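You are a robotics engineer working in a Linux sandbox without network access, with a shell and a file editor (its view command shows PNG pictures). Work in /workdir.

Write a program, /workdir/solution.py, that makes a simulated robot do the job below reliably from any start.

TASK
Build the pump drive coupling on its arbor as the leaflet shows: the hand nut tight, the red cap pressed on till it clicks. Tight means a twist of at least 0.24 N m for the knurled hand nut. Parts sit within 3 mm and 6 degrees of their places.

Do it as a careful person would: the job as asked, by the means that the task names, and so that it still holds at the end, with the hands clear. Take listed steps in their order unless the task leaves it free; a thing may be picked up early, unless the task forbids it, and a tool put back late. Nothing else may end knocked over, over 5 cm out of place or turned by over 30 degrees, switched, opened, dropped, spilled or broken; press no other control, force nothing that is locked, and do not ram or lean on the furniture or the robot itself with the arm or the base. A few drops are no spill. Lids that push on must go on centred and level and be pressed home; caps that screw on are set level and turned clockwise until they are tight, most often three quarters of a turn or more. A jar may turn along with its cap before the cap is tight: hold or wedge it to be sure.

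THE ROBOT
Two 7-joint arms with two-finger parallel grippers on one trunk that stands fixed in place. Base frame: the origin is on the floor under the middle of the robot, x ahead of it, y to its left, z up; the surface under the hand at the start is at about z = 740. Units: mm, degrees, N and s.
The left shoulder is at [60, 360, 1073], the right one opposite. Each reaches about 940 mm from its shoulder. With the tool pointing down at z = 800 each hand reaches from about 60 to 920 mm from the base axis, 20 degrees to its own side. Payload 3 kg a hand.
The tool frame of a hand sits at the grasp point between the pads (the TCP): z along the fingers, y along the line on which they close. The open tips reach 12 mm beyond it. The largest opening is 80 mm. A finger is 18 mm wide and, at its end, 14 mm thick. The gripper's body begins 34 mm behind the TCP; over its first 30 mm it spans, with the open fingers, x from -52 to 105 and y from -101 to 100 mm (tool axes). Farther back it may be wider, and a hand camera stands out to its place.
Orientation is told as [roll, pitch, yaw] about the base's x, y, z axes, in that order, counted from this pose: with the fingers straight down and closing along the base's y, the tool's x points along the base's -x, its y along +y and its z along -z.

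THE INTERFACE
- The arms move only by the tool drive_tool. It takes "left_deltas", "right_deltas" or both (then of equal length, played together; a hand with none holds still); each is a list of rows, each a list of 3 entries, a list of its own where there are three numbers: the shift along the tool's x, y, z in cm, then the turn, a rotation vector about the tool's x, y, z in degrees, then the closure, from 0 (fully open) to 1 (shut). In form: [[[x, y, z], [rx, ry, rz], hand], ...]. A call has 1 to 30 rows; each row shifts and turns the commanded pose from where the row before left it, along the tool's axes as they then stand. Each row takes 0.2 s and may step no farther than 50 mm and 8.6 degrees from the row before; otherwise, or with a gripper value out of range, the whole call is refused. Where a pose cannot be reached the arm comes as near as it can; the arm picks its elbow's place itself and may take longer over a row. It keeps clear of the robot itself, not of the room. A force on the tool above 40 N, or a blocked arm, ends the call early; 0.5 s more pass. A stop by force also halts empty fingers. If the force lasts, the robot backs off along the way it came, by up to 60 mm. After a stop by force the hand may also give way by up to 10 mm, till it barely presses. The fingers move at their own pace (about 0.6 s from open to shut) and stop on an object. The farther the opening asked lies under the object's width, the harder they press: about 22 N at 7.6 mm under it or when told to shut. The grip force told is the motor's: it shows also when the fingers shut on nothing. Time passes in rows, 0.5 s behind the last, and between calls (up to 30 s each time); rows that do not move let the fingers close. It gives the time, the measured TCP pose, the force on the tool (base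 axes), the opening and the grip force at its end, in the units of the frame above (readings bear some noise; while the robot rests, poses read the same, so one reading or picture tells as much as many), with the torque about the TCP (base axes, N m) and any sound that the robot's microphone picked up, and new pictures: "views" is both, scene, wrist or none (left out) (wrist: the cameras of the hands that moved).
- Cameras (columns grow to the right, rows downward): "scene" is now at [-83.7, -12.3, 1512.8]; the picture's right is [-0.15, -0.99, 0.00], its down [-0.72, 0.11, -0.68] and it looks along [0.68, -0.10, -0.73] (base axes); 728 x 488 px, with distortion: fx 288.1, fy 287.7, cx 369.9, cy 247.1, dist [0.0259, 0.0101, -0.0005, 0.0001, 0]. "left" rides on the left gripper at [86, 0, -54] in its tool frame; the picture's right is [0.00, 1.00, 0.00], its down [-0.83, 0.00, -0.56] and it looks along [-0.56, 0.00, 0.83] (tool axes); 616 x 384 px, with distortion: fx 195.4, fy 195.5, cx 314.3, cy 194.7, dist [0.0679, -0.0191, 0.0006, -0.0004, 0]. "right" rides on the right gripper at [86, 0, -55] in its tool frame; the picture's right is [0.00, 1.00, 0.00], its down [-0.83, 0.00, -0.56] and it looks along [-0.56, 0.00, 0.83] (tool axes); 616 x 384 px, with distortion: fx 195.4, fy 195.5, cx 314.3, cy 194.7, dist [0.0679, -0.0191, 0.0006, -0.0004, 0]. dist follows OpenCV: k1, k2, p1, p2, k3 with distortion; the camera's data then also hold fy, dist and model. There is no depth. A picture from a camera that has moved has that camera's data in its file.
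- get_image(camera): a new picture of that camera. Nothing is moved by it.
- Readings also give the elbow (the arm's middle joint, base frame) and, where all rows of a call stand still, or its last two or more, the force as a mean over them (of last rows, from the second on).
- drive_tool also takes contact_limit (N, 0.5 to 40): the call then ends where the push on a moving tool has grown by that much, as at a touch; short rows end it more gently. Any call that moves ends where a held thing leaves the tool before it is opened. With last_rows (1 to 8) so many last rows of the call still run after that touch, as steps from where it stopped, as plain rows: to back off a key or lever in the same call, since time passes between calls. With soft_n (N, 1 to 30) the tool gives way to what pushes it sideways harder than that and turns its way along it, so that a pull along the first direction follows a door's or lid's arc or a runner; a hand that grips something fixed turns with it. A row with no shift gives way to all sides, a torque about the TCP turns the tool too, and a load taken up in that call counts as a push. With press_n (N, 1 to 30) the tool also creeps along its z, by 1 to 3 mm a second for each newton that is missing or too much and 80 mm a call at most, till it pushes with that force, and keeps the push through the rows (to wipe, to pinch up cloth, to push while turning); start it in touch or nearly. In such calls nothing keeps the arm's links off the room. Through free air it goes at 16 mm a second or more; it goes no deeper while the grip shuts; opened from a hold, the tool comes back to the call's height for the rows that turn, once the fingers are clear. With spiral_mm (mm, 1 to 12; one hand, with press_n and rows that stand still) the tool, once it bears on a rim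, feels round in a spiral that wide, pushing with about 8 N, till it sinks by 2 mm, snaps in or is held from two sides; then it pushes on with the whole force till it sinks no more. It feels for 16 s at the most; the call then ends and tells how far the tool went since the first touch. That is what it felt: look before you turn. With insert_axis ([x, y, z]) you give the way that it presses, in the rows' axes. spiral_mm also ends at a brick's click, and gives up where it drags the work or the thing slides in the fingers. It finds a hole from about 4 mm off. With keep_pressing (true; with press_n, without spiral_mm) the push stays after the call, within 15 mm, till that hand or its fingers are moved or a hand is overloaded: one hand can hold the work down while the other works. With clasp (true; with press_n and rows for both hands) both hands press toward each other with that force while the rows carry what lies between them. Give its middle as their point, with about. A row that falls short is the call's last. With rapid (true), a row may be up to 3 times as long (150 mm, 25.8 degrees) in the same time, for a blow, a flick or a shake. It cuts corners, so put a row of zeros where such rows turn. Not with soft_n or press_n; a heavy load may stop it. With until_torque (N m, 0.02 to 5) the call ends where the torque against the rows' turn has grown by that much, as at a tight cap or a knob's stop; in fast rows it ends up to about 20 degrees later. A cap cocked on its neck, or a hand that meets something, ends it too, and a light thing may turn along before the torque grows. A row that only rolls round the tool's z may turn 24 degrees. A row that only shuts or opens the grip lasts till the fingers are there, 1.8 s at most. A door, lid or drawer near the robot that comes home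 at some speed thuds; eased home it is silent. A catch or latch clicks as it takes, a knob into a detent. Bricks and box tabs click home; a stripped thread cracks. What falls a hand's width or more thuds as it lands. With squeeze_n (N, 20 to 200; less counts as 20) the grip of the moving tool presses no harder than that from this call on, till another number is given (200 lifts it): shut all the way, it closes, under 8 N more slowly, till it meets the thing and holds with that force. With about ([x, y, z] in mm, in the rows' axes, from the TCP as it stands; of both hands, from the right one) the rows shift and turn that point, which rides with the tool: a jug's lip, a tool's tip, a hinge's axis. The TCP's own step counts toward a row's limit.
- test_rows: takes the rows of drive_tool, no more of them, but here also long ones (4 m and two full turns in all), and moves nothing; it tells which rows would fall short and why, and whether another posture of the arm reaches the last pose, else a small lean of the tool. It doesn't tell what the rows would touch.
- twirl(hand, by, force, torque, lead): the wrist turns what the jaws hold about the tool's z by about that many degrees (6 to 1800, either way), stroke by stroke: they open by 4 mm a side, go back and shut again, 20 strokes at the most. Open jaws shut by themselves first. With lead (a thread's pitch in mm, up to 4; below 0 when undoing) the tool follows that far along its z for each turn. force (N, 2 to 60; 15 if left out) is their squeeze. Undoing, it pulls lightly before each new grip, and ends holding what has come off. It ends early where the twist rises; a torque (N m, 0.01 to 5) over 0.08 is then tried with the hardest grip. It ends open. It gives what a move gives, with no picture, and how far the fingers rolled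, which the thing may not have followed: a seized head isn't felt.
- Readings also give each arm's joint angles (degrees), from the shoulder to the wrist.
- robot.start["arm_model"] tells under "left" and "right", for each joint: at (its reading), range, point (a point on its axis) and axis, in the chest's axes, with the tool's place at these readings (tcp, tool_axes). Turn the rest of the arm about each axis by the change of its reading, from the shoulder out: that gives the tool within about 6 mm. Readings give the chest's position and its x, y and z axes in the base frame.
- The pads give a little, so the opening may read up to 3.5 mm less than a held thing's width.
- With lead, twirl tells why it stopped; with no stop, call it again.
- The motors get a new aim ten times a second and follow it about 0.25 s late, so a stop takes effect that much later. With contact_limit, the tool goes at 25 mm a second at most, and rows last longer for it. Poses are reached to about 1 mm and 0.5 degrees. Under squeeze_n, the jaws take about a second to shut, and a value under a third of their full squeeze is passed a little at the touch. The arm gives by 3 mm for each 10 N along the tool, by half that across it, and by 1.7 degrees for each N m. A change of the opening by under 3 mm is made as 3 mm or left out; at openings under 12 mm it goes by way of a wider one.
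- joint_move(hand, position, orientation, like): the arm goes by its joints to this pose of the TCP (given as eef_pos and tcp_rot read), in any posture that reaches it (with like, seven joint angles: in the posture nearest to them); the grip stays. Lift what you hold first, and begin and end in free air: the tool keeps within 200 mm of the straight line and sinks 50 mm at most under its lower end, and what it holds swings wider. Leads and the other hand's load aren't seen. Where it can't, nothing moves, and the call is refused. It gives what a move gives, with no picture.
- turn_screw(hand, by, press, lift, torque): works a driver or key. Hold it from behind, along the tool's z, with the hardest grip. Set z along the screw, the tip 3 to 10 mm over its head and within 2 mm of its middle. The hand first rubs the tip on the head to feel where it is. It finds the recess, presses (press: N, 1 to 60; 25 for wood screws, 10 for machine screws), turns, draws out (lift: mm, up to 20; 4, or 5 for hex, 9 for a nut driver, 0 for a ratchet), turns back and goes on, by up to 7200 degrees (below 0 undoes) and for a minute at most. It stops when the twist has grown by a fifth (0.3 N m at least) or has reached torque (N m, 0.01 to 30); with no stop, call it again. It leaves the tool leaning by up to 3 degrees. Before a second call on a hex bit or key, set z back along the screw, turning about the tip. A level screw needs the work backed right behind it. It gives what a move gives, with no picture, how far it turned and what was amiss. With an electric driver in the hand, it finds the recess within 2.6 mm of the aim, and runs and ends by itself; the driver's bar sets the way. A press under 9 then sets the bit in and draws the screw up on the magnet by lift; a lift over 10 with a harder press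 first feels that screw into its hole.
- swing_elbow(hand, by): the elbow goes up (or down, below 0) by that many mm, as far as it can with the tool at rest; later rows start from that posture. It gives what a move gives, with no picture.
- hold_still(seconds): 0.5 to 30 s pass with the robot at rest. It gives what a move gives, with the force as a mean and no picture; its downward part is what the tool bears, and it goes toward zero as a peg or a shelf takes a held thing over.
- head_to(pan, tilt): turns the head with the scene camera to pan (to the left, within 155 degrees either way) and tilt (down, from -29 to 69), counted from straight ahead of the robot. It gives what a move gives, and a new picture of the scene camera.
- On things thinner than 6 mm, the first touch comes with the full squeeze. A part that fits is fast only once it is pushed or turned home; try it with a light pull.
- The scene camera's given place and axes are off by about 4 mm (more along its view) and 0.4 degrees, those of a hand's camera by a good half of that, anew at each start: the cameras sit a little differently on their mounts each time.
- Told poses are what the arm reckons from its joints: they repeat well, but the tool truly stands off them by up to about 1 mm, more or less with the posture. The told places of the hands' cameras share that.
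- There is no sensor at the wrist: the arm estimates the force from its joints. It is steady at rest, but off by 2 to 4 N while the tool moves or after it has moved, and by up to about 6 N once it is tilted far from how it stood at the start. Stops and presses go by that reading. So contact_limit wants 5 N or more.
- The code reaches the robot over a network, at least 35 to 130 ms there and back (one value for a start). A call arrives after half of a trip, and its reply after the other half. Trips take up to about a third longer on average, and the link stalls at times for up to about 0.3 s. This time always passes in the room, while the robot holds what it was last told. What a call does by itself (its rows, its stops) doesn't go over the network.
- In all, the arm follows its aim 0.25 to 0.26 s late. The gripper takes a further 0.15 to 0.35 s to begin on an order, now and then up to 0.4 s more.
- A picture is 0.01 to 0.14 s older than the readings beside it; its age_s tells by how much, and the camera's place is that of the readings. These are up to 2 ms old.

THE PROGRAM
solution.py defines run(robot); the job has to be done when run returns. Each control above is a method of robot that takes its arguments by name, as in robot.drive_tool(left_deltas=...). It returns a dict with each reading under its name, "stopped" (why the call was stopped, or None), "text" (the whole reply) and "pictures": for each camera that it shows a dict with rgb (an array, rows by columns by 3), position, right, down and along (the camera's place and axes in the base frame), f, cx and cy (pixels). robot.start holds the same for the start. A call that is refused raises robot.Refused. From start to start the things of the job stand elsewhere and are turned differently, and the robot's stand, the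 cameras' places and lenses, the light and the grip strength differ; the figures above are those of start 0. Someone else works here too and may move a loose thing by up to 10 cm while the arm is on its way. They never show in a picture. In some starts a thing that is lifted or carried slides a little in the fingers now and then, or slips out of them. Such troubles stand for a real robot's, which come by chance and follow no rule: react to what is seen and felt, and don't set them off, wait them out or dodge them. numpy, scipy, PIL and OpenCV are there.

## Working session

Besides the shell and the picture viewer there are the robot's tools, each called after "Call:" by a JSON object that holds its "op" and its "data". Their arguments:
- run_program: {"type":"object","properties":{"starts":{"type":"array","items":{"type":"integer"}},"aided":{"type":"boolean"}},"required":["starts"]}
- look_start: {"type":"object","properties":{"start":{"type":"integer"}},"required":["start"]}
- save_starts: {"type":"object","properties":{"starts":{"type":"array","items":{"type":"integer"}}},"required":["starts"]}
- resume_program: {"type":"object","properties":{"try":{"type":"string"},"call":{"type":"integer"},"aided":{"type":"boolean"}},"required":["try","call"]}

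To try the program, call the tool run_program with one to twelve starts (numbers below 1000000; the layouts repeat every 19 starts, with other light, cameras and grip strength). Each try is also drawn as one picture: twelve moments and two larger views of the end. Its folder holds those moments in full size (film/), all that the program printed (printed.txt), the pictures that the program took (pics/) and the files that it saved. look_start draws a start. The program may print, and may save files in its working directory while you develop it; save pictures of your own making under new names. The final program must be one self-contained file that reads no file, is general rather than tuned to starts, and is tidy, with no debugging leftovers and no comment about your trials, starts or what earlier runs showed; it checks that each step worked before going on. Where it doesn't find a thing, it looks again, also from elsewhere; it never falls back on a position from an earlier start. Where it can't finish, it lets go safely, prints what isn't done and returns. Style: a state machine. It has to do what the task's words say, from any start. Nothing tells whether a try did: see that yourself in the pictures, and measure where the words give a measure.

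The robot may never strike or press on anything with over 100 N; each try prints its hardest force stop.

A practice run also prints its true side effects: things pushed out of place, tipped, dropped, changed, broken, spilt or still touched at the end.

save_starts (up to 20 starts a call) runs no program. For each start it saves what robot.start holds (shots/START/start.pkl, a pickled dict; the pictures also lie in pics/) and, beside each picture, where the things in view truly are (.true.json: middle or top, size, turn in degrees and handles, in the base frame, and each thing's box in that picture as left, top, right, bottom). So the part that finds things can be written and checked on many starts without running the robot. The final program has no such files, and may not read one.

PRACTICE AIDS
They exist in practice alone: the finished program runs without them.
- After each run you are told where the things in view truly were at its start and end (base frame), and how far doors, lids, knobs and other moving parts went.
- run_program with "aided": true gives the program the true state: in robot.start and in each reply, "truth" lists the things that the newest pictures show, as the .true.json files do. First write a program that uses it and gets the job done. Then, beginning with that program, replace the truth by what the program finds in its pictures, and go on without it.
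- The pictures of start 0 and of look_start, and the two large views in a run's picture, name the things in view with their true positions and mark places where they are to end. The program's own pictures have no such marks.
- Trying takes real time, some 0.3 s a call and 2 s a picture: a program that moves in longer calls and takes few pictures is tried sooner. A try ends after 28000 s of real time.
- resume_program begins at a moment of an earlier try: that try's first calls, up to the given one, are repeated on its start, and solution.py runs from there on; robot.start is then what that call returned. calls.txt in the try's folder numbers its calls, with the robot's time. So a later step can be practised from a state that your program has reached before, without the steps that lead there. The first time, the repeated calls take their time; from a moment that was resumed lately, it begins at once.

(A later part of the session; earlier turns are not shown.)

```bash
cd /workdir; cat dev/p30*.py dev/p40*.py
```

```text
# ---------------------------------------------------------------- pictures and edge fitting

def ramp(values, zero, one):
    return np.clip((values - zero) / (one - zero), 0, 1)


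class View:
    """A hand camera's picture. mount holds the camera's corrections, white the bench's colour in it."""

    def __init__(self, picture, hand, width, mount=np.zeros(6), white=None):
        self.rgb = picture["rgb"].astype(np.float32)
        self.smooth = cv2.GaussianBlur(self.rgb, (0, 0), 0.6)
        axes = np.array([picture["right"], picture["down"], picture["along"]], float).T
        self.told = Pose(picture["position"], Rotation.from_matrix(axes).as_matrix())
        self.focal = np.array([picture["f"], picture.get("fy", picture["f"])])
        self.centre = np.array([picture["cx"], picture["cy"]])
        self.dist = np.array(picture.get("dist", np.zeros(5)), float)
        self.size = np.array(self.rgb.shape[1::-1])
        self.hand = hand
        self.blockers = [Body(fingers(width + 1) + PALM, hand)]
        self.correct(mount)
        self.white = self.bench_colour() if white is None else white
        self.paints = {}

    def correct(self, mount):
        self.camera = self.told.nudged(mount)
        self.eye = self.camera.p

    def project(self, points, camera=None):
        local = (camera or self.camera).into(points)
        xy = np.clip(local[..., :2] / np.maximum(local[..., 2:], 1.0), -1.75, 1.75)
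        x, y = xy[..., 0], xy[..., 1]
        k1, k2, p1, p2, k3 = self.dist
        r2 = x * x + y * y
        gain = 1 + r2 * (k1 + r2 * (k2 + r2 * k3))
        bent = np.stack([x * gain + 2 * p1 * x * y + p2 * (r2 + 2 * x * x),
                         y * gain + p1 * (r2 + 2 * y * y) + 2 * p2 * x * y], -1)
        return np.where(r2[..., None] < 3.0, bent * self.focal + self.centre, -50.0)

    def inside(self, pixels, border=6):
        return ((pixels >= border) & (pixels < self.size - 1 - border)).all(-1)

    def sees(self, points, bodies=()):
        return self.inside(self.project(points)) & ~hidden(points, self.eye, self.blockers + list(bodies), 1.5)

    def sample(self, image, pixels):
        shape = pixels.shape[:-1]
        flat_pixels = pixels.reshape(-1, 2).astype(np.float32)
        pad = -len(flat_pixels) % 1024
        grid = np.vstack([flat_pixels, np.zeros((pad, 2), np.float32)]).reshape(-1, 1024, 2)
        values = cv2.remap(image, grid, None, cv2.INTER_LINEAR, borderMode=cv2.BORDER_REPLICATE)
        return values.reshape(-1, *image.shape[2:])[:len(flat_pixels)].reshape(*shape, *image.shape[2:])

    def bench_colour(self):
        spots = grid(np.arange(380, 800, 15), np.arange(-480, 480, 15), BENCH)
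        return np.median(self.sample(self.smooth, self.project(spots[self.sees(spots)])), axis=0)

    def slopes(self):
        """The products xx, xy and yy of the picture's gradients."""
        x, y = (cv2.Sobel(np.log(self.smooth + 20), cv2.CV_32F, *order) / 4 for order in ((1, 0), (0, 1)))
        return cv2.GaussianBlur(np.dstack([(x * x).sum(2), (x * y).sum(2), (y * y).sum(2)]), (0, 0), 0.8)

    def paint(self, name):
        """How well each pixel, taken against the bench's colour, passes for this paint."""
        if name not in self.paints:
            red, green, blue = cv2.split(np.log((self.smooth + 4) / (self.white + 4)).astype(np.float32))
            warm, cool = red - green, blue - green
            tint = cv2.GaussianBlur(cool - warm, (0, 0), 1.0)
            dent = cv2.morphologyEx(green, cv2.MORPH_BLACKHAT, np.ones((27, 27), np.uint8))
            neutral = ramp(np.maximum(np.abs(warm), np.abs(cool)), 0.3, 0.2)
            self.paints = {
                "orange": ramp(warm, 0.3, 0.55) * ramp(cool, -0.15, -0.35),
                "red": ramp(warm, 0.4, 0.7) * ramp(cool, -0.35, -0.2),
                "brass": ramp(cool, -0.12, -0.3) * ramp(warm, 0.5, 0.3),
                "blue": ramp(tint, 0.45, 0.8),
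                "grey": ramp(tint, 0.05, 0.12) * ramp(tint, 0.45, 0.35),
                "slate": ramp(tint, 0.12, 0.22) * ramp(tint, 0.55, 0.4) * ramp(green, 0.1, -0.1),
                "black": neutral * np.maximum(ramp(green, -0.5, -0.9), ramp(dent, 0.25, 0.6)),
                "edges": ramp(np.sqrt(cv2.dilate(self.slopes[..., ::2].sum(2), np.ones((13, 13)))), 0.04, 0.12)}
        return self.paints[name]

    def depths(self, bodies):
        """How far each pixel's sight gets past the hand and the bodies; 0 on the picture's border."""
        coarse = self.size // 4
        pixels = grid(4 * np.arange(coarse[0]) + 1.5, 4 * np.arange(coarse[1]) + 1.5, 0)[:, None, :2].copy()
        lens = np.array([[self.focal[0], 0, self.centre[0]], [0, self.focal[1], self.centre[1]], [0, 0, 1]])
        rays = np.c_[cv2.undistortPoints(pixels, lens, self.dist)[:, 0], np.ones(len(pixels))] @ self.camera.R.T
        ends = self.eye + 1000 * rays / np.linalg.norm(rays, axis=1, keepdims=True)
        depth = 1000 * sight(ends, self.eye, self.blockers + list(bodies), 1.5).reshape(coarse).T
        depth = cv2.resize(depth.astype(np.float32), tuple(self.size), interpolation=cv2.INTER_NEAREST)
        depth[[0, -1]], depth[:, [0, -1]] = 0, 0
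        return depth

    def edge_points(self, solids, pose, bodies=(), spacing=3.0):
        """The model's edge points that are in view (model frame), their pixels and their normals."""
        eye = pose.into(self.eye)
        step = max(1.2, spacing * norm(eye) / self.focal[0])
        points, ways = map(np.vstack, zip(*[solid.outline(eye, step) for solid in solids]))
        keep = ~hidden(points, eye, [Body(solids, Pose(np.zeros(3)))], -0.15) & self.sees(pose.out(points), bodies)
        points, ways = points[keep], ways[keep]
        pixels = self.project(pose.out(points))
        along = self.project(pose.out(points + 0.5 * ways)) - pixels
        along /= np.linalg.norm(along, axis=1, keepdims=True) + 1e-9
        return points, pixels, np.c_[-along[:, 1], along[:, 0]]

    def find_edges(self, pixels, normals, reach):
        """Offset along each normal to the likeliest edge within reach, and that edge's contrast."""
        offsets = np.arange(-np.ceil(reach) - 1, np.ceil(reach) + 1.1, 0.5)
        tangents = np.c_[normals[:, 1], -normals[:, 0]]
        spots = (pixels[:, None, None] + offsets[None, :, None, None] * normals[:, None, None]
                 + np.array([-1.0, 0.0, 1.0])[None, None, :, None] * tangents[:, None, None])
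        profile = self.sample(self.smooth, spots).mean(2)
        slope = np.linalg.norm(profile[:, 2:] - profile[:, :-2], axis=-1)
        slope /= 20 + profile.mean((1, 2))[:, None]
        peak = (slope[:, 1:-1] >= slope[:, 2:]) & (slope[:, 1:-1] > slope[:, :-2])
        rank = peak * np.sqrt(slope[:, 1:-1]) * np.exp(-0.7 * (offsets[2:-2] / reach) ** 2)
        best, rows = rank.argmax(1), np.arange(len(pixels))
        before, at, after = slope[rows, best], slope[rows, best + 1], slope[rows, best + 2]
        fraction = np.clip(0.5 * (after - before) / np.maximum(2 * at - before - after, 1e-6), -0.5, 0.5)
        return offsets[2:-2][best] + 0.5 * fraction, at * peak[rows, best]


class Fit:
    """A fitted pose, the share of the model's edges that the pictures bear out, and their number."""

    def __init__(self, pose, support=0.0, count=0, mount=None):
        self.pose, self.support, self.count, self.mount = pose, support, count, mount

    @property
    def merit(self):
        """What decides between two readings of the same thing."""
        return self.count * (self.support - 0.4)


def fit_model(views, solids, pose, slack, bodies=(), reaches=(5, 3, 2, 1.5, 1.5), frame=None, mount_slack=None):
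    """Moves a model till its edges lie on those of the views.

    slack tells how far it may be off along and about its own axes or those of frame (0: not at all).
    With mount_slack, the corrections of the views' camera are fitted as well.
    """
    slack = np.r_[slack, np.zeros(6) if mount_slack is None else mount_slack].astype(float)
    free = np.flatnonzero(slack)
    values = np.zeros(12)
    support, count = 0.0, 0
    frame = frame or pose

    def moved(trial):
        return frame.nudged(trial[:6]) * frame.inverse() * pose

    def pixels_at(view, points, trial):
        camera = None if mount_slack is None else view.told.nudged(trial[6:])
        return view.project(moved(trial).out(points), camera)

    for reach in reaches:
        slopes, gaps, contrasts = [], [], []
        for view in views:
            if mount_slack is not None:
                view.correct(values[6:])
            points, pixels, normals = view.edge_points(solids, moved(values), bodies)
            if len(points):
                gap, contrast = view.find_edges(pixels, normals, reach)
                slopes.append(np.stack([((pixels_at(view, points, values + 0.05 * np.eye(12)[k]) - pixels)
                                         * normals).sum(1) / 0.05 for k in free], 1))
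                gaps.append(gap)
                contrasts.append(contrast)
        if sum(map(len, gaps)) < 8:
            return Fit(pose)
        slope, gap, contrast = np.vstack(slopes), np.concatenate(gaps), np.concatenate(contrasts)
        trust = np.clip((contrast - 0.02) / 0.10, 0, 1)
        change = np.zeros(len(free))
        for width in (reach, 0.6 * reach, 0.4 * reach, 0.3 * reach):
            weight = trust / (1 + ((gap - slope @ change) / width) ** 2) ** 2
            change = np.linalg.solve((slope.T * weight) @ slope + np.diag(slack[free] ** -2),
                                     (slope.T * weight) @ gap - values[free] / slack[free] ** 2)
        values[free] += change
        support = float(np.mean(ramp(contrast, 0.02, 0.08) * (np.abs(gap - slope @ change) < 0.9)))
        count = len(gap)
    if mount_slack is not None:
        for view in views:
            view.correct(values[6:])
    return Fit(moved(values), support, count, values[6:])


# ---------------------------------------------------------------- finding things

class PaintMap:
    """Tells for points in space how much of a paint the views show there."""

    def __init__(self, views, paint, bodies=()):
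        self.views = views
        self.layers = [np.dstack([view.paint(paint), view.depths(bodies)]).astype(np.float32) for view in views]

    def share(self, points):
        total, weights = np.zeros(len(points)), 0.02
        for view, layer in zip(self.views, self.layers):
            paint, depth = view.sample(layer, view.project(points)).T
            distance = np.linalg.norm(points - view.eye, axis=1)
            weight = (distance < depth + 4) * (300 / np.maximum(distance, 300)) ** 2
            total, weights = total + weight * paint, weights + weight
        return total / weights

    def cover(self, kind, places, axes):
        """Those of the places at which the kind's shape covers its paint, and how well it does."""
        total = np.zeros(len(places))
        for done, point in enumerate(kind.inner @ axes.T, 1):
            total += self.share(places + point)
            keep = total > 0.3 * done - 0.6 * (done > 2) - 0.2 * (kind.period > 0)
            places, total = places[keep], total[keep]
            if not len(places):
                return places, total
        spill = np.mean([self.share(places + point) for point in kind.outer @ axes.T], axis=0)
        return places, total / len(kind.inner) - 0.7 * spill

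    def match(self, kind, pose):
        return np.sqrt(self.share(pose.out(kind.inner)).mean())


class RodMap(PaintMap):
    """The same for a bright rod, which mirrors what is round it and shows only by its edges."""

    def __init__(self, views, paint, bodies=()):
        super().__init__(views, paint, bodies)
        self.slopes = []
        for view, layer in zip(views, self.layers):
            strange = np.ones(layer.shape[:2], np.float32)
            for body in bodies:
                if body.half.max() < 200:
                    columns, rows = np.round(view.edge_points(body.shape, body.pose)[1]).astype(int).T
                    strange[rows, columns] = 0
            self.slopes.append(view.slopes * cv2.erode(strange, np.ones((5, 5)))[..., None])

    def cover(self, kind, places, axes):
        axis, total = kind.height * axes[:, 2], np.zeros((len(places), 2))
        busy = self.share(places + axis / 2) > 0.5
        for view, layer, slopes in zip(self.views, self.layers, self.slopes):
            seen = np.flatnonzero(busy & view.inside(view.project(places + axis / 2)))
            if len(seen):
                total[seen] += self.edges(view, layer, slopes, places[seen], axis, kind.radius)
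        return places, total[:, 0] / (total[:, 1] + 0.25)

    @staticmethod
    def edges(view, layer, slopes, feet, axis, radius):
        """How plain the sides and ends of rods are in one view, times that view's weight, and the weight."""
        def plainness(pixels, x, y):
            xx, xy, yy = np.moveaxis(view.sample(slopes, pixels), -1, 0)
            across = np.clip(xx * x * x + 2 * xy * x * y + yy * y * y, 0, xx + yy)
            return ramp(np.sqrt(across) - np.sqrt(xx + yy - across), 0.01, 0.1)

        ray = feet + axis / 2 - view.eye
        distance, side = np.linalg.norm(ray, axis=1), np.cross(axis, ray)
        weight = np.linalg.norm(side, axis=1) / (distance * norm(axis)) * (250 / np.maximum(distance, 250)) ** 2
        side *= radius / (np.linalg.norm(side, axis=1, keepdims=True) + 1e-9)
        sides = 1.0
        for line in (feet - side, feet + side):
            start, way = view.project(line), view.project(line + axis) - view.project(line)
            pixels = start + np.array([0.15, 0.4, 0.65, 0.9])[:, None, None] * way
            x, y = way.T / (np.linalg.norm(way, axis=1) + 1e-9)
            sides = sides * plainness(pixels, -y, x).mean(0)
            weight = weight * (distance < view.sample(layer, pixels)[..., 1] + 10).mean(0)
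        far = np.cross(side, axis / norm(axis)) * np.sign(ray @ axis)[:, None]
        ends = 0.6 * plainness(view.project(feet + axis + far), x, y) + 0.4 * plainness(view.project(feet - far), x, y)
        return np.c_[weight * np.cbrt(sides * (ends + 0.05)), weight]

    def match(self, kind, pose):
        near = pose.p + grid([-2, 0, 2], [-2, 0, 2], 0)
        return float(ramp(self.cover(kind, near, pose.R)[1].max(), 0.2, 0.5))


def likely_places(paint_map, kind, spots, rests, count):
    """The poses, out of all rests at all spots, that suit the kind best."""
    found = []
    for rest in rests:
        places, scores = paint_map.cover(kind, spots + rest.p, rest.R)
        found += [(scores[k], Pose(places[k], rest.R)) for k in np.argsort(-scores)[:1000] if scores[k] > 0.15]
    best = []
    for _, pose in sorted(found, key=lambda two: -two[0]):
        if all(norm(kind.middle(pose) - kind.middle(other)) > max(10, 0.6 * kind.radius) for other in best):
            best.append(pose)
            if len(best) == count:
                break
    return best


def lean_of(pose):
    """The angle of a thing's axis, to the nearest right angle."""
    return 90 * int(round(np.degrees(np.arccos(np.clip(pose.R[2, 2], -1, 1))) / 90))


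def fit_at_rest(views, kind, pose, bodies=(), shift=5.0, **options):
    """Fits a thing that can only shift and turn on what it rests on."""
    slack = [shift, shift, 0.3, 0, 0, 6.0 * (kind.period > 0 or lean_of(pose) == 90)]
    return fit_model(views, kind.solids, pose, slack, bodies, frame=Pose(kind.middle(pose)), **options)


def examine(views, kind, pose, bodies=()):
    """Fits a thing near this pose in the four views that show it best, each by itself."""
    counts = [len(np.unique(view.edge_points(kind.solids[:1 + 9 * (kind.period > 0)], pose, bodies)[1] // 4, axis=0))
              for view in views]
    chosen = [views[k] for k in np.argsort(counts)[::-1][:4] if counts[k] >= max(7, 0.55 * max(counts))]
    if not chosen:
        return Fit(pose)
    if kind.period:
        nudges = [[0, 0, 0, 0, 0, yaw] for yaw in range(-40, 50, 10)] if kind.period == 90 else \
                 [[x, y, 0, 0, 0, 0] for x in (-8, 0, 8) for y in (-42, -8, 0, 8, 42)]
        trials = [fit_at_rest(chosen[:1], kind, pose.nudged(nudge), bodies) for nudge in nudges]
        pose = max(trials, key=lambda fit: fit.support).pose
    fits = [fit_at_rest([view], kind, pose, bodies) for view in chosen]
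    weights = np.array([fit.support ** 2 * fit.count + 1e-6 for fit in fits])
    changes = [np.r_[pose.into(fit.pose.p), rotvec(pose.R.T @ fit.pose.R)] for fit in fits]
    return Fit(pose.nudged(np.average(changes, axis=0, weights=weights)),
               np.average([fit.support for fit in fits], weights=[fit.count + 1 for fit in fits]),
               sum(fit.count for fit in fits))


def fit_propped(views, kind, pose, bodies):
    """Fits a thing near this pose that may lean on something."""
    fits = []
    for bearing, angle in [(0, 0), *itertools.product(range(0, 360, 60), (12, 28))]:
        axes = turn(angle * flat(bearing)) @ pose.R
        middle = kind.middle(pose) + (kind.depth(np.degrees(np.arccos(axes[2, 2].clip(-1, 1)))) - kind.depth(lean_of(pose))) * UP
        fits.append(fit_model(views, kind.solids, Pose(middle - kind.height / 2 * axes[:, 2], axes), [4, 4, 4, 8, 8, 8],
                              bodies, (7, 5, 4, 3, 2, 1.5), Pose(middle)))
    fit = examine(views, kind, max(fits, key=lambda fit: fit.count * (fit.support - 0.2)).pose, bodies)
    return Fit(fit.pose, 0.9 * fit.support, fit.count)


def free_spots(area, step, bodies, climb=False):
    """Spots in an area (x0, x1, y0, y1) that the bodies leave free; with climb also those on top of them."""
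    spots = grid(np.arange(area[0], area[1], step), np.arange(area[2], area[3], step), BENCH)
    for body, solid in [(body, solid) for body in bodies for solid in body.solids if climb and not lean_of(body.pose)]:
        tops = body.pose.into(spots) * [1, 1, 0] + solid.z1 * UP
        under = solid.distance(tops) <= 0
        spots[under, 2] = np.maximum(spots[under, 2], body.pose.p[2] + solid.z1)
    for body in bodies:
        spots = spots[body.distance(spots + 6 * UP) > 2 + body.margin]
    return spots


def find(views, kind, spots, rests, bodies=(), tries=3, propped=False):
    """Fits of this kind, the best first. rests: lists of poses on the origin, one for each lean."""
    paint_map = (RodMap if kind.paint == "edges" else PaintMap)(views, kind.paint, bodies)
    poses = [pose for alike in rests for pose in likely_places(paint_map, kind, spots, alike, tries)]
    poses += [kind.reversed(pose) for pose in poses if lean_of(pose) == 90 and not kind.flips]
    fits = [examine(views, kind, pose, bodies) for pose in poses]
    if propped and max((fit.support for fit in fits), default=1) < 0.7:
        fits += [fit_propped(views, kind, fit.pose, bodies) for fit in sorted(fits, key=lambda fit: -fit.support)[:3]]
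    for fit in fits:
        fit.support *= paint_map.match(kind, fit.pose)

    def same(one, other):
        overlap = Body(kind.solids, other).distance(one.out(kind.inner)).min() < 0
        return overlap or lean_of(one) == lean_of(other) and norm(one.p - other.p) < 16

    apart = []
    for fit in sorted(fits, key=lambda fit: -fit.merit):
        if fit.support > 0.2 and not any(same(fit.pose, other.pose) for other in apart):
            apart.append(fit)
    return sorted(apart, key=lambda fit: -fit.support)


def turned(kind, yaws, lean=0):
    return [kind.resting(lean, yaw) for yaw in yaws]


def find_in_hand(view, kind, held, bodies):
    """Fits a held part, which may have slid or swung in the fingers; the fit's pose is in the tool's frame."""
    frame = upright(*view.hand.p, heading(view.hand.R[:, 1]) - 90)

    def trial(x, z, swing):
        start = frame.nudged([x, 0, z, 0, swing, 0]) * frame.inverse() * view.hand * held
        fit = fit_model([view], kind.solids, start, [1.5, 1, 3, 0, 2 if swing else 0.5, 0], bodies, (6, 4, 2, 1.5), frame)
        fit.support *= (1 - 0.02 * abs(x) - 0.003 * (abs(z) + abs(swing))) * min(1, fit.count / 15)
        return fit

    fits = [trial(x, z, 0) for x in (0, -5, 5) for z in range(4, -25, -4)]
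    if max(fit.support for fit in fits) < 0.6:
        fits += [trial(x, z, side * swing) for x in (0, -6, 6) for z in (0, -6, -12, -18)
                 for side in (-1, 1) for swing in (5, 10, 16, 24, 32, 42)]
    best = max(fits, key=lambda fit: fit.support)
    return Fit(view.hand.inverse() * best.pose, best.support, best.count)


def fit_stand(views, washer):
    """The pose of the stand under the washer."""
    views = sorted(views, key=lambda view: norm(view.eye - washer.pose.p))[:4]
    fits = [fit_at_rest(views, STAND, upright(*washer.pose.p[:2], BENCH, yaw), [washer], 1.5, reaches=(3, 2, 1.5))
            for yaw in range(0, 180, 10)]
    return max(fits, key=lambda fit: fit.support).pose


def find_walls(views, middle, bodies):
    """The walls behind and beside the bench: where its colour ends, going out from the middle."""
    paint_map = PaintMap(views, "grey", bodies)
    walls = []
    for bearing, width in ((0, 550), (90, 220), (-90, 220)):
        frame = upright(*middle[:2], BENCH, bearing)
        ranges = np.arange(250, 900, 5)
        grey = np.array([np.percentile(paint_map.share(frame.out(grid([far], np.arange(-width, width, 10), 0))), 65)
                         for far in ranges])
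        rise = [grey[k:k + 10].mean() - grey[k - 10:k].mean() for k in range(10, len(ranges) - 10)]
        if max(rise) > 0.3:
            walls.append(Body([Solid((500, 2000), -100, 1500, (500 + ranges[10 + np.argmax(rise)], 0))], frame, 12))
    return walls
```

```bash
cd /workdir; cat dev/p50*.py dev/p60*.py
```

```text
# ---------------------------------------------------------------- the arms

class Aim:
    """A tool pose as place, yaw and tilt. The yaw counts whole turns, so it tells the wrist's way."""

    def __init__(self, p, yaw, tilt=0.0):
        self.p, self.yaw, self.tilt = np.array(p, float), float(yaw), float(tilt)

    @property
    def pose(self):
        return Pose(self.p, attitude(self.yaw, self.tilt))

    def shifted(self, shift):
        return Aim(self.p + shift, self.yaw, self.tilt)

    def raised(self, height):
        return self.shifted(height * UP)

    def at_height(self, z):
        return self.raised(z - self.p[2])

    def toward(self, other, share):
        return Aim(self.p + share * (other.p - self.p), self.yaw + share * (other.yaw - self.yaw),
                   self.tilt + share * (other.tilt - self.tilt))


class Arm:
    """One arm: keeps track of its commanded pose and turns aims into rows."""

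    def __init__(self, robot, name):
        self.robot, self.name = robot, name
        self.side = 1 if name == "left" else -1
        self.shoulder = np.array([60.0, 360.0 * self.side, 1073.0])
        self.mount, self.white, self.arbor = np.zeros(6), None, None
        self.closure, self.sounds = 0.0, ""
        self.home = Aim([600, 370 * self.side, 1280], 0)
        self.model = robot.start["arm_model"][name]
        self.chest = Pose(robot.start["chest position"], np.transpose(robot.start["chest axes"]))
        self.aim = Aim(np.zeros(3), 0.0)
        self.read(robot.start)
        self.adopt(self.pose)

    def read(self, reply):
        self.reply = reply  # DBG
        self.pose = Pose(reply[self.name + "_eef_pos"],
                         Rotation.from_euler("xyz", reply[self.name + "_tcp_rot"], degrees=True).as_matrix()
                         @ FINGERS_DOWN)
        self.force = np.array(reply[self.name + "_ft_force"], float)
        self.torque = np.array(reply[self.name + "_ft_torque"], float)
        self.width = float(reply[self.name + "_width"])
        self.joints = np.array(reply[self.name + "_joint angles"], float)
        self.sounds += str(reply.get("heard") or "")
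        return reply

    def adopt(self, pose):
        """Takes this as the commanded pose."""
        self.command = pose
        yaw = self.aim.yaw + wrap(heading(pose.R[:, 1]) - 90 - self.aim.yaw)
        tilt = np.degrees(np.arctan2(-pose.R[:, 2] @ flat(yaw), -pose.R[2, 2]))
        self.aim = Aim(pose.p, yaw, tilt)
        self.doubt = 1.0

    def plan_rows(self, aims, step):
        poses, start = [], self.aim
        for aim in aims:
            swing = np.hypot(aim.yaw - start.yaw, aim.tilt - start.tilt)
            count = int(np.ceil(max(norm(aim.p - start.p) / step, swing / 7.4, 1e-6 * (aim is aims[-1]))))
            shares = np.arange(1, count + 1) / count
            if step > 20 and norm(aim.p - start.p) > 20:
                shares = np.r_[0.4 / count, shares[:-1], 1 - 0.3 / count, 1]
            poses += [start.toward(aim, share) for share in shares]
            start = aim
        return poses

    def row(self, start, end):
        return [(start.into(end.p) / 10).tolist(), rotvec(start.R.T @ end.R).tolist(), float(self.closure)]

    def drive(self, rows, **options):
        return self.read(self.robot.drive_tool(**{self.name + "_deltas": rows}, **options))

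    def still(self, count):
        return [self.row(self.command, self.command)] * count

    def move(self, *aims, step=44.0, rest=0, free=True, **options):
        """Goes through the aims; gives the reason of a stop, or None. free: nothing pushes the hand."""
        askew = rotvec(self.command.R.T @ self.aim.pose.R)
        if norm(askew) > 1:
            count = int(norm(askew) // 8) + 1
            self.drive([[[0.0, 0.0, 0.0], (askew / count).tolist(), float(self.closure)]] * count)
            self.command = Pose(self.command.p, self.aim.pose.R)
        waypoints = self.plan_rows(aims, step) + [aims[-1]] * rest
        for first in range(0, len(waypoints), 30):
            batch = waypoints[first:first + 30]
            poses = [self.command] + [aim.pose for aim in batch]
            stopped = self.drive([self.row(a, b) for a, b in zip(poses, poses[1:])], **options)["stopped"]
            if stopped:
                self.aim = min(batch, key=lambda aim: norm(aim.p - self.pose.p) + norm(rotvec(aim.pose.R.T @ self.pose.R)))
                self.adopt(Pose(self.pose.p, self.aim.pose.R) if "row's line" in stopped else self.pose)
                return stopped
            self.doubt += 0.01 + (0.0006 * norm(poses[-1].p - poses[0].p)) ** 2
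            self.aim, self.command = batch[-1], poses[-1]
        if free:
            gain = self.doubt / (self.doubt + 0.12)
            self.doubt *= 1 - gain
            self.command = Pose(self.command.p + gain * (self.pose.p - self.command.p),
                                turn(0.6 * gain * rotvec(self.pose.R @ self.command.R.T)) @ self.command.R)
        return None

    def reaches(self, aims):
        """Asks the robot whether the arm can follow these aims."""
        steps, start = [], self.aim
        for aim in aims:
            count = int(abs(aim.yaw - start.yaw) // 45) + 1
            steps += [start.toward(aim, (k + 1) / count).pose for k in range(count)]
            start = aim
        rows = [self.row(a, b) for a, b in zip([self.command] + steps, steps)]
        try:
            return "every row is in reach" in self.robot.test_rows(**{self.name + "_deltas": rows})["text"]
        except self.robot.Refused:
            return False

    def elbow_path(self, aims):
        """Where the elbow's two joints pass on the way through the aims, if the joints move as little as they can."""
        model, joints, path = self.model, self.joints, []
        for aim in self.plan_rows(aims, 60.0):
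            link, points, axes = self.chest, [], []
            for point, axis, angle in zip(model["point"], model["axis"], joints - model["at"]):
                points.append(link.out(point))
                axes.append(link.R @ axis)
                rotation = turn(angle * np.array(axis))
                link = link * Pose(point - rotation @ point, rotation)
            tool = link * Pose(model["tcp"], np.transpose(model["tool_axes"]))
            slopes = np.vstack([np.cross(axes, tool.p - points).T / 1000, np.transpose(axes)])
            error = np.r_[np.degrees(aim.p - tool.p) / 1000, rotvec(aim.pose.R @ tool.R.T)]
            joints = joints + slopes.T @ np.linalg.solve(slopes @ slopes.T + 1e-4 * np.eye(6), error)
            path += points[2:4]

    def untwist(self):
        """Takes out the twist that the upper arm gathers on its ways; the hand is at home."""
        for _ in range(3):
            if abs(self.joints[2]) > 24:
                like = self.joints + self.joints[2] * np.array([1, 0, -1, 0, 0, 0, 0])
                self.read(self.robot.joint_move(hand=self.name, position=self.home.p.tolist(),
                                                orientation=[0.0, 0.0, 0.0], like=like.tolist()))
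                self.adopt(self.pose)
                note('  untwist', self.joints)  # DBG

    def open_to(self, width, rest=0, **options):
        self.closure = float(np.clip(1 - width / 80.0, 0, 1))
        return self.drive(self.still(1 + rest), **options)

    def press(self, force, **options):
        """Pushes straight down with this force."""
        self.drive(self.still(5), press_n=force, insert_axis=(self.command.R.T @ -UP).tolist(), **options)
        self.adopt(self.pose)

    def look(self):
        reply = self.robot.get_image(camera=self.name)
        view = View(reply["pictures"][self.name], self.pose, self.width, self.mount, self.white)
        self.white = view.white
        return view

    def wrist(self, aim):
        """The frame of the wrist's bend at this aim, with z along its axis."""
        axis = aim.pose.R[:, 2]
        inward = (self.shoulder - aim.p) * [1, 1, 0]
        inward -= axis * (inward @ axis)
        inward /= norm(inward)
        across = axis[[1, 2, 0]] * inward[[2, 0, 1]] - axis[[2, 0, 1]] * inward[[1, 2, 0]]
        return Pose(aim.p - 207 * axis + 88 * inward, np.array([axis, inward, across]).T)

    def easy_yaw(self, spot):
        """The yaw at this spot that leaves the wrist as much turn one way as the other."""
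        return heading(spot - self.shoulder) - 45 * self.side

    def strain(self, aim):
        """How awkward an aim is for this arm: endless where it is out of reach."""
        stretch = norm(self.wrist(aim).p - self.shoulder)
        roll = abs(aim.yaw - self.easy_yaw(aim.p))
        if not 220 < stretch < 717.5 or roll > 162:
            return np.inf
        return (roll / 100) ** 4 + max(0.0, stretch - 640) / 12 + max(0.0, 100 - self.side * aim.p[1]) / 150


# ---------------------------------------------------------------- planning

TRAVEL = 930.0
HAND = np.vstack([solid.skin(8) for solid in (
    Solid((23, 102), -60, -34), Solid((27, 102), -80, -60), Solid((32, 102), -105, -80),
    Solid((13.5, 14), -88, -48, (-38.5, 0)), Solid((15, 22), -75, -34, (90, 0)),
    Solid((25, 8), -80, -68, (55, 0)))] + [Solid(55, -280, -105).skin(20)])
WRIST = Solid(58, -130, 130).skin(25)
EYE = np.array([86.0, 0.0, -54.0])
ELBOW_ROOM = 80.0
DETOUR = 40.0


class Thing(Body):
    """Something that was found on the bench or put on the arbor."""

    def __init__(self, kind, pose, support=1.0, margin=2.0):
        super().__init__(kind.solids, pose, margin)
        self.kind, self.support, self.studied = kind, support, False

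    @property
    def lean(self):
        return lean_of(self.pose)

    @property
    def centre(self):
        return self.kind.middle(self.pose)

    def askew(self):
        """The small turn, in radians, by which it is off standing or lying level."""
        x, y, z = self.pose.R[:, 2]
        return np.array([y, -x, 0]) * z / np.hypot(x, y) if abs(z) < 0.707 else np.array([-y, x, 0]) * np.sign(z)


def finger_depth(tilt):
    """How far the fingers reach below the TCP."""
    return 12 * np.cos(np.radians(tilt)) + 9 * abs(np.sin(np.radians(tilt)))


@functools.lru_cache(maxsize=None)
def finger_points(widths):
    return np.vstack([solid.skin(7) for width in widths for solid in fingers(width)])


def room_at(arm, aim, widths, bodies):
    """The room that the hand and wrist have at this aim, with the fingers at these openings."""
    pose, wrist = aim.pose, arm.wrist(aim)
    points = np.vstack([pose.out(HAND), wrist.out(WRIST)])
    return min(points[:, 2].min() - BENCH - 4,
               clearance(np.vstack([points, pose.out(finger_points(widths))]), bodies))


def room_above(arm, aim, widths, bodies):
    """The least room on the straight way down to this aim."""
    room = room_at(arm, aim, widths, bodies)
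    for rise in (30, 70, 120):
        if room > 0 and aim.p[2] + rise < TRAVEL + 20:
            room = min(room, room_at(arm, aim.raised(rise), widths, bodies))
    return room


def crowding(room):
    return np.inf if room <= 0 else 30 / (room + 1.5) - 30 / 21.5


def route(arm, start, end, bodies):
    """Aims that lead from start to end past the tall bodies; where needed, the hand draws back to turn."""
    def gates(aim):
        inward = np.r_[420, 200 * arm.side, aim.p[2]] - aim.p
        return [(0, aim)] + [(pull, aim.shifted(min(pull, norm(way)) * way / (norm(way) + 1e-6)))
                             for pull in (70, 150, 280) for way in (inward, inward * [1, 0, 0])]

    def leg_is_clear(a, b):
        count = int(max(norm(b.p - a.p) / 30, abs(b.yaw - a.yaw) / 15, abs(b.tilt - a.tilt) / 15)) + 1
        steps = [a.toward(b, k / count) for k in range(1, count)]
        return all(arm.strain(aim) < np.inf and room_at(arm, aim, (80,), bodies) > 0 for aim in steps)

    firsts = [(pull, gate) for pull, gate in gates(start) if leg_is_clear(start, gate)]
    lasts = [(pull, gate) for pull, gate in gates(end) if leg_is_clear(end, gate)]
    for (early, first), (late, last) in sorted(itertools.product(firsts, lasts), key=lambda two: two[0][0] + two[1][0]):
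        if leg_is_clear(first, last):
            return [first] * (early > 0) + [last] * (late > 0) + [end]
    return None


def centred(held, kind):
    """A part's pose in the tool's frame, square between the pads as they set it, and foot first if it flips."""
    axis = held.R[:, 2]
    square = turn(np.degrees(np.cross(axis, axis * [1, 0, 1]))) @ held.R
    held = Pose(kind.middle(held) * [1, 0, 1] - kind.height / 2 * square[:, 2], square)
    return kind.reversed(held) if kind.flips and axis[2] > 0 else held


class Grasp:
    """A way to take a part: the arm, the hand's yaw and tilt, and how wide the jaws open.

    tip: how high above the part's underside the fingers end; along: how far from the middle of a lying part.
    aside: how far the part is off the middle of the jaws, which then draw it in; back: how far the hand stands back.
    """

    def __init__(self, arm, part, yaw, tilt, opening, tip, along=0.0, aside=0.0, back=0.0):
        self.arm, self.part, self.yaw, self.tilt = arm, part, yaw, tilt
        self.opening, self.tip, self.along, self.aside, self.back = opening, tip, along, aside, back

    @property
    def aim(self):
        part, axis, (cosine, sine, _) = self.part, self.part.pose.R[:, 2], flat(self.tilt)
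        yaw = self.yaw + (wrap(heading(axis) - self.yaw, 180) if part.lean == 90 else 0)
        rise = self.tip + finger_depth(self.tilt) - part.kind.depth(part.lean)
        behind = np.sign(sine) * max(0.0, 12 * abs(sine) - 9 * cosine) + self.back
        x, y, z = rise * UP + behind * flat(yaw) + self.aside * flat(yaw + 90)
        a, b, _ = part.askew()
        return Aim(part.centre + self.along * axis + [x + b * z, y - a * z, z + a * y - b * x],
                   yaw, self.tilt + np.degrees(flat(yaw + 90) @ [a, b, 0]))

    @property
    def held(self):
        """The part's pose in the tool's frame."""
        return centred(self.aim.pose.inverse() * self.part.pose, self.part.kind)

    def room(self, bodies):
        grip = self.part.kind.grip
        widths = (grip, (grip + self.opening) / 2, self.opening) if self.aside else (grip, self.opening)
        return room_above(self.arm, self.aim, widths, bodies)


def grasps(arms, part, fine):
    """The grasps of a part that are in reach, each with its cost; fine adds those for tight corners."""
    kind = part.kind
    if part.lean == 90:
        yaws = wrap(heading(part.pose.R[:, 2])) + np.array([-360, -180, 0, 180, 360])
        holds = [(10 * abs(share) + 10 * k, tip, share * kind.height, 0) for share in (0, -0.2, 0.2, -0.35, 0.35)
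                 for k, tip in enumerate((1.5, 0.6 * kind.radius))]
    else:
        yaws = range(-270, 271, 5 if fine else 10)
        floor = BENCH + 0.5 - part.centre[2] + kind.height / 2
        holds = [(7 * k + 2 * back, tip, 0, back) for k, tip in enumerate(kind.tips) if tip > floor
                 for back in (0, 4)[:1 + fine]]
    tilts = (-22, -8, 8, 22, 38, 45, 49, 53) if fine else (-15, 0, 15, 30, 45, 52)
    jaws = [(0, 22, 0), (4, 12, 0)] + fine * [(10, 8, 0), (12, 32, -11), (12, 32, 11), (16, 58, -24), (16, 58, 24)]
    for tilt, arm, yaw, (hold_cost, tip, along, back) in itertools.product(tilts, arms, yaws, holds):
        aim = Grasp(arm, part, yaw, tilt, 0, tip, along, 0, back).aim
        skew = abs(part.pose.R[:, 2] @ flat(aim.yaw + 90)) * kind.radius
        cost = hold_cost + 0.16 * abs(tilt) + 7 * (tilt < 0) + 4 * (tilt > 50) + skew ** 2 + arm.strain(aim)
        if cost < np.inf and skew < 6 and arm.strain(aim.at_height(TRAVEL)) < np.inf:
            for jaw_cost, spare, aside in jaws:
                if kind.grip + spare <= 81:
                    yield cost + jaw_cost, Grasp(arm, part, yaw, tilt, min(kind.grip + spare, 80), tip, along, aside, back)


class Put:
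    """A way to set a held part on a place: the hand's yaw, how far above the place it lets go, and the part's lean."""

    def __init__(self, place, yaw, drop=0.0, lean=0.0):
        self.place, self.yaw, self.drop, self.lean = place, yaw, drop, lean

    def aim(self, held, rise=0.0):
        """The aim at which the part's foot is so far above its place."""
        tilt = np.degrees(np.arctan2(held.R[0, 2], -held.R[2, 2]))
        tilt -= np.sign(tilt) * self.lean
        return Aim(self.place.p + rise * UP - attitude(self.yaw, tilt) @ held.p, self.yaw, tilt)


def put_room(arm, kind, held, put, bodies):
    return room_above(arm, put.aim(held, put.drop), (kind.grip + 10,), bodies)


def ranked_puts(arm, kind, held, places, bodies):
    """Yields the ways to set a held part on one of its places, with their costs. Far places are filled first."""
    def options():
        for place in places:
            level = Put(place, 0.0).aim(held).pose * held
            first = (place.yaw - level.yaw) % kind.period if kind.period else 0
            for yaw in np.arange(first - 270, 271, kind.period or 15):
                cost = 0.2 * (max(other.p[0] for other in places) - place.p[0]) + arm.strain(Put(place, yaw).aim(held))
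                for drop in np.unique(np.round(kind.fall * np.array([0, 0.5, 1]))):
                    yield cost + 0.25 * drop, Put(place, yaw, drop)

    def blindness(put):
        hover = put.aim(held, kind.hover).pose
        watched = np.vstack([(hover * held).out(kind.inner), put.place.out(kind.inner * [1, 1, 0] + kind.height * UP)])
        near = [body for body in bodies if body.distance(put.place.p[None])[0] < 40]
        return 12 * hidden(watched, hover.out(EYE), near, 2.0).mean()

    if abs(Put(places[0], 0.0).aim(held).tilt) < 58:
        yield from cheapest_first(options(), lambda put: crowding(put_room(arm, kind, held, put, bodies)), blindness)


def bench_put(kind, held, lean, spot, yaw):
    """The way to set a held part on the bench so that it settles a quarter turn nearer to upright, or else as it lay."""
    tipping = np.degrees(np.arctan2(kind.radius, kind.height / 2))
    nearer = lean - 90 + np.array([0, 0.3, 0.55]) * (tipping if lean == 90 else 90 - tipping)
    for angle in [*nearer[nearer >= 0], lean]:
        put = Put(Pose(spot + (kind.depth(angle) - flat(angle)[0] * kind.height / 2) * UP), yaw, lean=angle)
        aim = put.aim(held)
        lowest = min(aim.pose.out(HAND)[:, 2].min() - 4.5, aim.p[2] - finger_depth(aim.tilt) - 1)
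        put.drop = max(0.0, BENCH - lowest)
        if put.drop < 4:
            break
    return put


def ranked_grasps(arms, parts, places, bodies):
    """Yields the grasps of like parts with their costs, which count what it takes to get the part home from there."""
    kind, known = parts[0].kind, {}
    rest = [body for body in bodies if body not in parts]

    def onward(grasp):
        held = grasp.held
        key = grasp.arm, *np.round(held.p), *np.round(held.R[:, 0 if kind.period else 2], 2)
        if key not in known:
            lean = grasp.part.lean
            by_bench = DETOUR * (2 if 0 < lean == bench_put(kind, held, lean, BENCH * UP, 0).lean else 1)
            known[key] = min(next(ranked_puts(grasp.arm, kind, held, places, rest), [np.inf])[0], by_bench)
        return known[key]

    def tightness(grasp):
        return crowding(grasp.room([body for body in bodies if body is not grasp.part]))

    def tier(fine):
        if fine:
            yield DETOUR, None
        options = ((cost + DETOUR * fine + 40 * max(0.0, 0.6 - part.support), grasp)
                   for part in parts for cost, grasp in grasps(arms, part, fine))
        yield from cheapest_first(options, onward, tightness)

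    return (two for two in heapq.merge(tier(False), tier(True), key=lambda two: two[0]) if two[1])
```

```bash
cd /workdir; sed -n 1,330p dev/p70*.py
```

```text
# ---------------------------------------------------------------- the job

THREAD_PITCH = 1.75
NUT_HOME = 96.0
NUT_TWIST = 0.28
SURE = 0.6
LOOKOUTS = [(470, 330), (710, 330), (710, 90), (470, 90)]


class Stuck(Exception):
    """The job can't go on."""


class Interrupted(Exception):
    """A move through free air ended early."""


class Job:
    """A state machine: each state does one step, checks it and returns the next state."""

    def __init__(self, robot):
        self.robot = robot
        self.arms = [Arm(robot, "left"), Arm(robot, "right")]
        self.arbor, self.calibrated, self.clicked = None, False, False
        self.tall, self.holders, self.loose, self.stack = [], [], [], []
        self.views, self.refuted, self.fallen = [], [], {}
        self.grasp = self.held = self.put = self.nut = None
        self.tries = collections.Counter()

    def run(self):
        state = self.find_arbor
        while state:
            note('STATE', state.__name__, self.kind and self.kind.name, self.arm.reply['time_s'])  # DBG
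            try:
                state = state()
            except Interrupted:
                state = self.recover
            except (Stuck, self.robot.Refused) as reason:
                state = self.give_up(reason)

    # ---- what is known

    @property
    def kind(self):
        """The kind of part that comes next."""
        return ORDER[len(self.stack)] if len(self.stack) < len(ORDER) else None

    def bodies(self, but=None):
        known = [self.arbor] + self.stack + self.tall + self.holders + self.loose
        return [body for body in known if body not in (but, None)]

    def fitted(self, kind):
        return [thing for thing in self.stack if thing.kind is kind]

    def places(self):
        """The poses that the next part may have when it is home."""
        spots, yaw = [self.arbor.pose.p], self.arbor.pose.yaw
        if self.kind is PIN:
            spots = [self.stack[0].pose.out([*hole, 0]) for hole in HOLES]
        elif self.kind is BUSH:
            spots = [pin.pose.p for pin in self.fitted(PIN)]
        elif self.kind is PUMP_HUB:
            yaw += np.mean([wrap(heading(bush.pose.p - spots[0]) - yaw - HOLE_ANGLES[0], 90)
                            for bush in self.fitted(BUSH)])
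        return [upright(*spot[:2], self.arbor.pose.p[2] + self.kind.seat, yaw) for spot in spots
                if all(norm((spot - other.pose.p)[:2]) > 15 for other in self.fitted(self.kind))]

    def place(self):
        """The place that the present part is bound for."""
        return min(self.places(), key=lambda place: norm(place.p - self.put.place.p))

    def host(self):
        """The part that takes the present one, or None if the arbor does."""
        return min(self.fitted({PIN: DRIVE_HUB, BUSH: PIN}.get(self.kind)), default=None,
                   key=lambda thing: norm(thing.pose.p - self.put.place.p))

    def holding(self):
        return abs(self.arm.width - self.kind.grip + 1) < 4

    def rise(self):
        """How far the held part is above its place."""
        return (self.arm.pose * self.held).p[2] - self.put.place.p[2]

    def count(self, what):
        """Counts a try at a step of the present part, and gives the number of those before it."""
        self.tries[what, len(self.stack)] += 1
        return self.tries[what, len(self.stack)] - 1

    def attempt(self, what, most):
        done = self.count(what)
        if done >= most:
            raise Stuck(f"{most} tries to {what} failed")
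        return done

    def refutations(self, thing):
        """How often this thing was not there when the hand came for it."""
        return sum(other.kind is thing.kind and norm(other.centre - thing.centre) < 11 for other in self.refuted)

    def shift_arbor(self, pose):
        change = pose * self.arbor.pose.inverse()
        for thing in [self.arbor] + self.stack:
            thing.pose = change * thing.pose
        self.arm.arbor = pose

    def register(self, view, part):
        """Moves the arbor and all on it to where this view shows them."""
        start = upright(*self.arbor.pose.p[:2], BENCH, self.arbor.pose.yaw)
        fit = fit_model([view], ARBOR.solids, start, [3, 3, 0.5, 0, 0, 0.3], self.bodies(self.arbor) + [part],
                        (7, 5, 3, 2, 1.5, 1.5))
        note('  register', fit.pose.p - self.arbor.pose.p, fit.support, fit.count)  # DBG
        if fit.support > 0.45 and fit.count > 40:
            self.shift_arbor(fit.pose)

    # ---- moving about

    def way_to(self, arm, aim):
        """Aims from where the hand is, up, across and down to this aim; None if there is no way."""
        start, end = (point.at_height(max(point.p[2], TRAVEL)) for point in (arm.aim, aim))
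        across = route(arm, start, end, self.tall)
        if across:
            way = [start] + across + [aim]
            if clearance(arm.elbow_path(way), self.tall, 2 * ELBOW_ROOM) > ELBOW_ROOM:
                return way
            note('  elbow refused', aim.p, aim.yaw, aim.tilt)  # DBG
        return None

    def can_go(self, arm, aim):
        self.use(arm)
        way = self.way_to(arm, aim)
        return bool(way) and arm.reaches(way)

    def glide(self, *aims, **options):
        """Moves the working hand through free air."""
        if self.arm.move(*aims, rest=2, **options):
            raise Interrupted

    def go(self, aim):
        way = self.way_to(self.arm, aim)
        if not way:
            raise Interrupted
        self.glide(*way)

    def park(self):
        arm = self.arm
        if norm(arm.aim.p - arm.home.p) > 1:
            self.glide(*self.way_to(arm, arm.home) or [arm.aim.at_height(max(arm.aim.p[2], TRAVEL)), arm.home])
            arm.untwist()

    def use(self, arm):
        """Makes this the working arm, and takes the other one out of its way."""
        if arm is not self.arm:
            self.park()
            self.arm = arm
            if arm.arbor:
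                self.shift_arbor(arm.arbor)

    def straighten(self):
        """Lets the working arm start afresh from home if its elbow has wandered far."""
        if abs(self.arm.joints[2]) > 40:
            self.park()

    # ---- looking

    def look_round(self, round_number):
        """Pictures of the bench from both hands; each round takes them from other places."""
        shift, yaw = [(0, 0), (-45, 20), (-20, -20), (-70, 0)][round_number % 4]
        views = []
        self.straighten()
        for arm in sorted(self.arms, key=lambda arm: arm is not self.arm):
            self.use(arm)
            arm.closure = 0.0
            for x, y in LOOKOUTS[::(-1) ** round_number]:
                aim = Aim([x + shift, (y + shift / 2) * arm.side, 950], yaw * arm.side)
                if self.way_to(arm, aim):
                    self.go(aim)
                    views.append(arm.look())
        return views

    def look_about(self, spot):
        """Pictures of a spot from close by, from each side that the nearer hand can get to."""
        arm, views = self.arms[int(spot[1] < 0)], []
        self.use(arm)
        arm.closure = 0.0
        for yaw in arm.easy_yaw(spot) + np.array([-135, -45, 45, 135]):
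            for back, height in itertools.product((50, 130, 210), (BENCH + 120, TRAVEL)):
                aim = Aim(spot - back * flat(yaw), yaw).at_height(height)
                if arm.strain(aim) < 8 and room_above(arm, aim, (80,), self.bodies()) > 10 and self.can_go(arm, aim):
                    self.go(aim)
                    views.append(arm.look())
                    break
        return views

    def search(self, kind, views, area, fallen=False, propped=False):
        """The things of this kind that the views show in an area, the likeliest first."""
        rests = [turned(kind, range(0, 180, 10 if kind is PIN else 15) if lean == 90 or kind is RACK else [0], lean)
                 for lean in (kind.leans if fallen else [0])]
        if kind is WASHER:
            rests.append([kind.resting().raised(STAND.height)])
        bodies = self.bodies()
        spots = free_spots(area, 3 if kind.radius < 40 else 6, bodies, fallen)
        tries = 3 + ORDER[len(self.stack):].count(kind) + 2 * (kind is PIN)
        things = [Thing(kind, fit.pose, fit.support) for fit in find(views, kind, spots, rests, bodies, tries, propped)]
        for thing in things:
            thing.support *= 0.5 ** self.refutations(thing)
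        return sorted(things, key=lambda thing: -thing.support)

    # ---- states: finding things

    def find_arbor(self):
        round_number = self.attempt("find the arbor and the leaflet", 3)
        self.arbor, self.tall = None, []
        for self.arm in self.arms:
            self.glide(self.arm.aim.at_height(self.arm.home.p[2]), self.arm.home)
        self.views = self.look_round(round_number)
        fits = find(self.views, ARBOR, free_spots((400, 900, -400, 400), 6, []), [turned(ARBOR, range(-90, 90, 15))])
        if not fits:
            return self.find_arbor
        self.arbor = Thing(ARBOR, fits[0].pose, margin=1)
        x, y, _ = self.arbor.pose.p
        fits = find(self.views, LEAFLET, free_spots((x + 90, x + 330, y - 280, y + 280), 6, []),
                    [[upright(0, 0, 0, yaw) for yaw in range(-12, 13, 3)]], [self.arbor])
        if not fits:
            return self.find_arbor
        leaflet = Thing(LEAFLET, fits[0].pose, margin=8)
        self.tall = [leaflet] + find_walls(self.views, self.arbor.pose.p, [self.arbor, leaflet])
        return self.calibrate

    def calibrate(self):
        """Corrects each hand's camera by looking at the bare arbor from three sides."""
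        self.attempt("calibrate the cameras", 3)
        for arm in sorted(self.arms, key=lambda arm: arm is not self.arm):
            self.use(arm)
            above, views = self.arbor.pose.p + (ARBOR_TIP + 38) * UP, []
            for yaw in (0, 90, 180):
                (self.glide if views else self.go)(Aim(above, -arm.side * yaw))
                views.append(arm.look())
            fit = fit_model(views, ARBOR.solids, self.arbor.pose, [10, 10, 0.7, 0, 0, 3],
                            reaches=(9, 7, 5, 3, 2, 1.5, 1.5), mount_slack=[3, 3, 3, 0.3, 0.3, 0.3])
            note('  calib', fit.pose.p, fit.pose.yaw, fit.support, fit.mount)  # DBG
            if fit.support < 0.4:
                return self.calibrate
            arm.mount = fit.mount
            self.shift_arbor(fit.pose)
            for view in self.views:
                if view.white is arm.white:
                    view.correct(arm.mount)
            self.views += views[::2]
        self.tall[0].pose = fit_at_rest(self.views, LEAFLET, self.tall[0].pose, shift=10).pose
        self.calibrated = True
        return self.take_stock

    def survey(self):
        """Takes new pictures of the bench; from the second time on also round the arbor and where the part fell."""
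        self.robot.seen = {}; self.robot.tag = 'sv'  # DBG
        round_number = self.attempt("find the part where a hand can take it", 8)
        self.views = self.look_round(1 + round_number)
        if round_number:
            self.views += self.look_about(self.arbor.pose.p)
            if self.kind in self.fallen:
                self.views += self.look_about(self.fallen[self.kind])
        return self.take_stock

    def take_stock(self):
        """Finds the loose parts and their holders in the newest round of pictures."""
        stands = [holder for holder in self.holders if holder.kind is STAND]
        self.holders, self.loose = [], []
        x, y, _ = self.arbor.pose.p
        area = (x - 375, x + 390, y - 615, y + 560)
        wanted = collections.Counter(ORDER[len(self.stack):])

        def candidates(kind):
            found = [] if kind in self.fallen else self.search(kind, self.views, area)
            if sum(thing.support > 0.55 for thing in found) < wanted[kind]:
                found = self.search(kind, self.views, area, fallen=True)
            return found

        self.holders += self.search(RACK, self.views, area)[:1]
        for kind in (DRIVE_HUB, PUMP_HUB, BUSH, CAP):
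            if wanted[kind]:
                self.loose += candidates(kind)[:wanted[kind]]
        brass = [candidates(kind) for kind in (COLLAR, NUT) if wanted[kind]]
        pairs = [pair for pair in itertools.product(*filter(None, brass))
                 if len(pair) < 2 or norm(pair[0].centre - pair[1].centre) > NUT.radius]
        self.loose += max(pairs, key=lambda pair: sum(thing.support for thing in pair), default=[])
        for washer in candidates(WASHER)[:1] if wanted[WASHER] else []:
            self.loose.append(washer)
            if abs(washer.pose.p[2] - BENCH - STAND.height) < 2:
                stands = [Thing(STAND, fit_stand(self.views, washer), margin=0.5)]
        self.holders += stands
        if wanted[PIN]:
            self.loose += candidates(PIN)[:wanted[PIN]]
        dbg_stock(self); self.robot.tag = ''  # DBG
        return self.choose

    def study(self):
        """Looks from several sides at a part that lies or is in doubt."""
        part = self.grasp.part
        self.attempt("make the part out", 12)
        self.robot.tag = 'st'  # DBG
        views = self.look_about(part.centre)
        self.robot.tag = ''  # DBG
        part.studied = True
        if views:
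            self.loose.remove(part)
            x, y, _ = part.centre
            found = self.search(part.kind, views, (x - 30, x + 30, y - 30, y + 30), fallen=True, propped=True)[:1]
            for thing in found: note('  study', thing.centre - part.centre, thing.lean, thing.pose.R[:, 2], thing.support, dbg_truth(self, thing.pose))  # DBG
            if found and found[0].support > 0.45 * 0.5 ** self.refutations(found[0]):
                found[0].studied = True
                self.loose += found
            else:
                self.refuted.append(part)
        return self.choose

    # ---- states: taking a part

    def choose(self):
        """Picks the part to take next and the way to take it."""
        if self.kind is None:
            return self.finish
        parts = [part for part in self.loose if part.kind is self.kind]
        if not parts:
            return self.survey
        self.straighten()
        for cost, self.grasp in itertools.islice(ranked_grasps(self.arms, parts, self.places(), self.bodies()), 40):
            part = self.grasp.part
            if not part.studied and (part.lean or part.support < SURE or self.kind in self.fallen and not part.kind.flips):
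```

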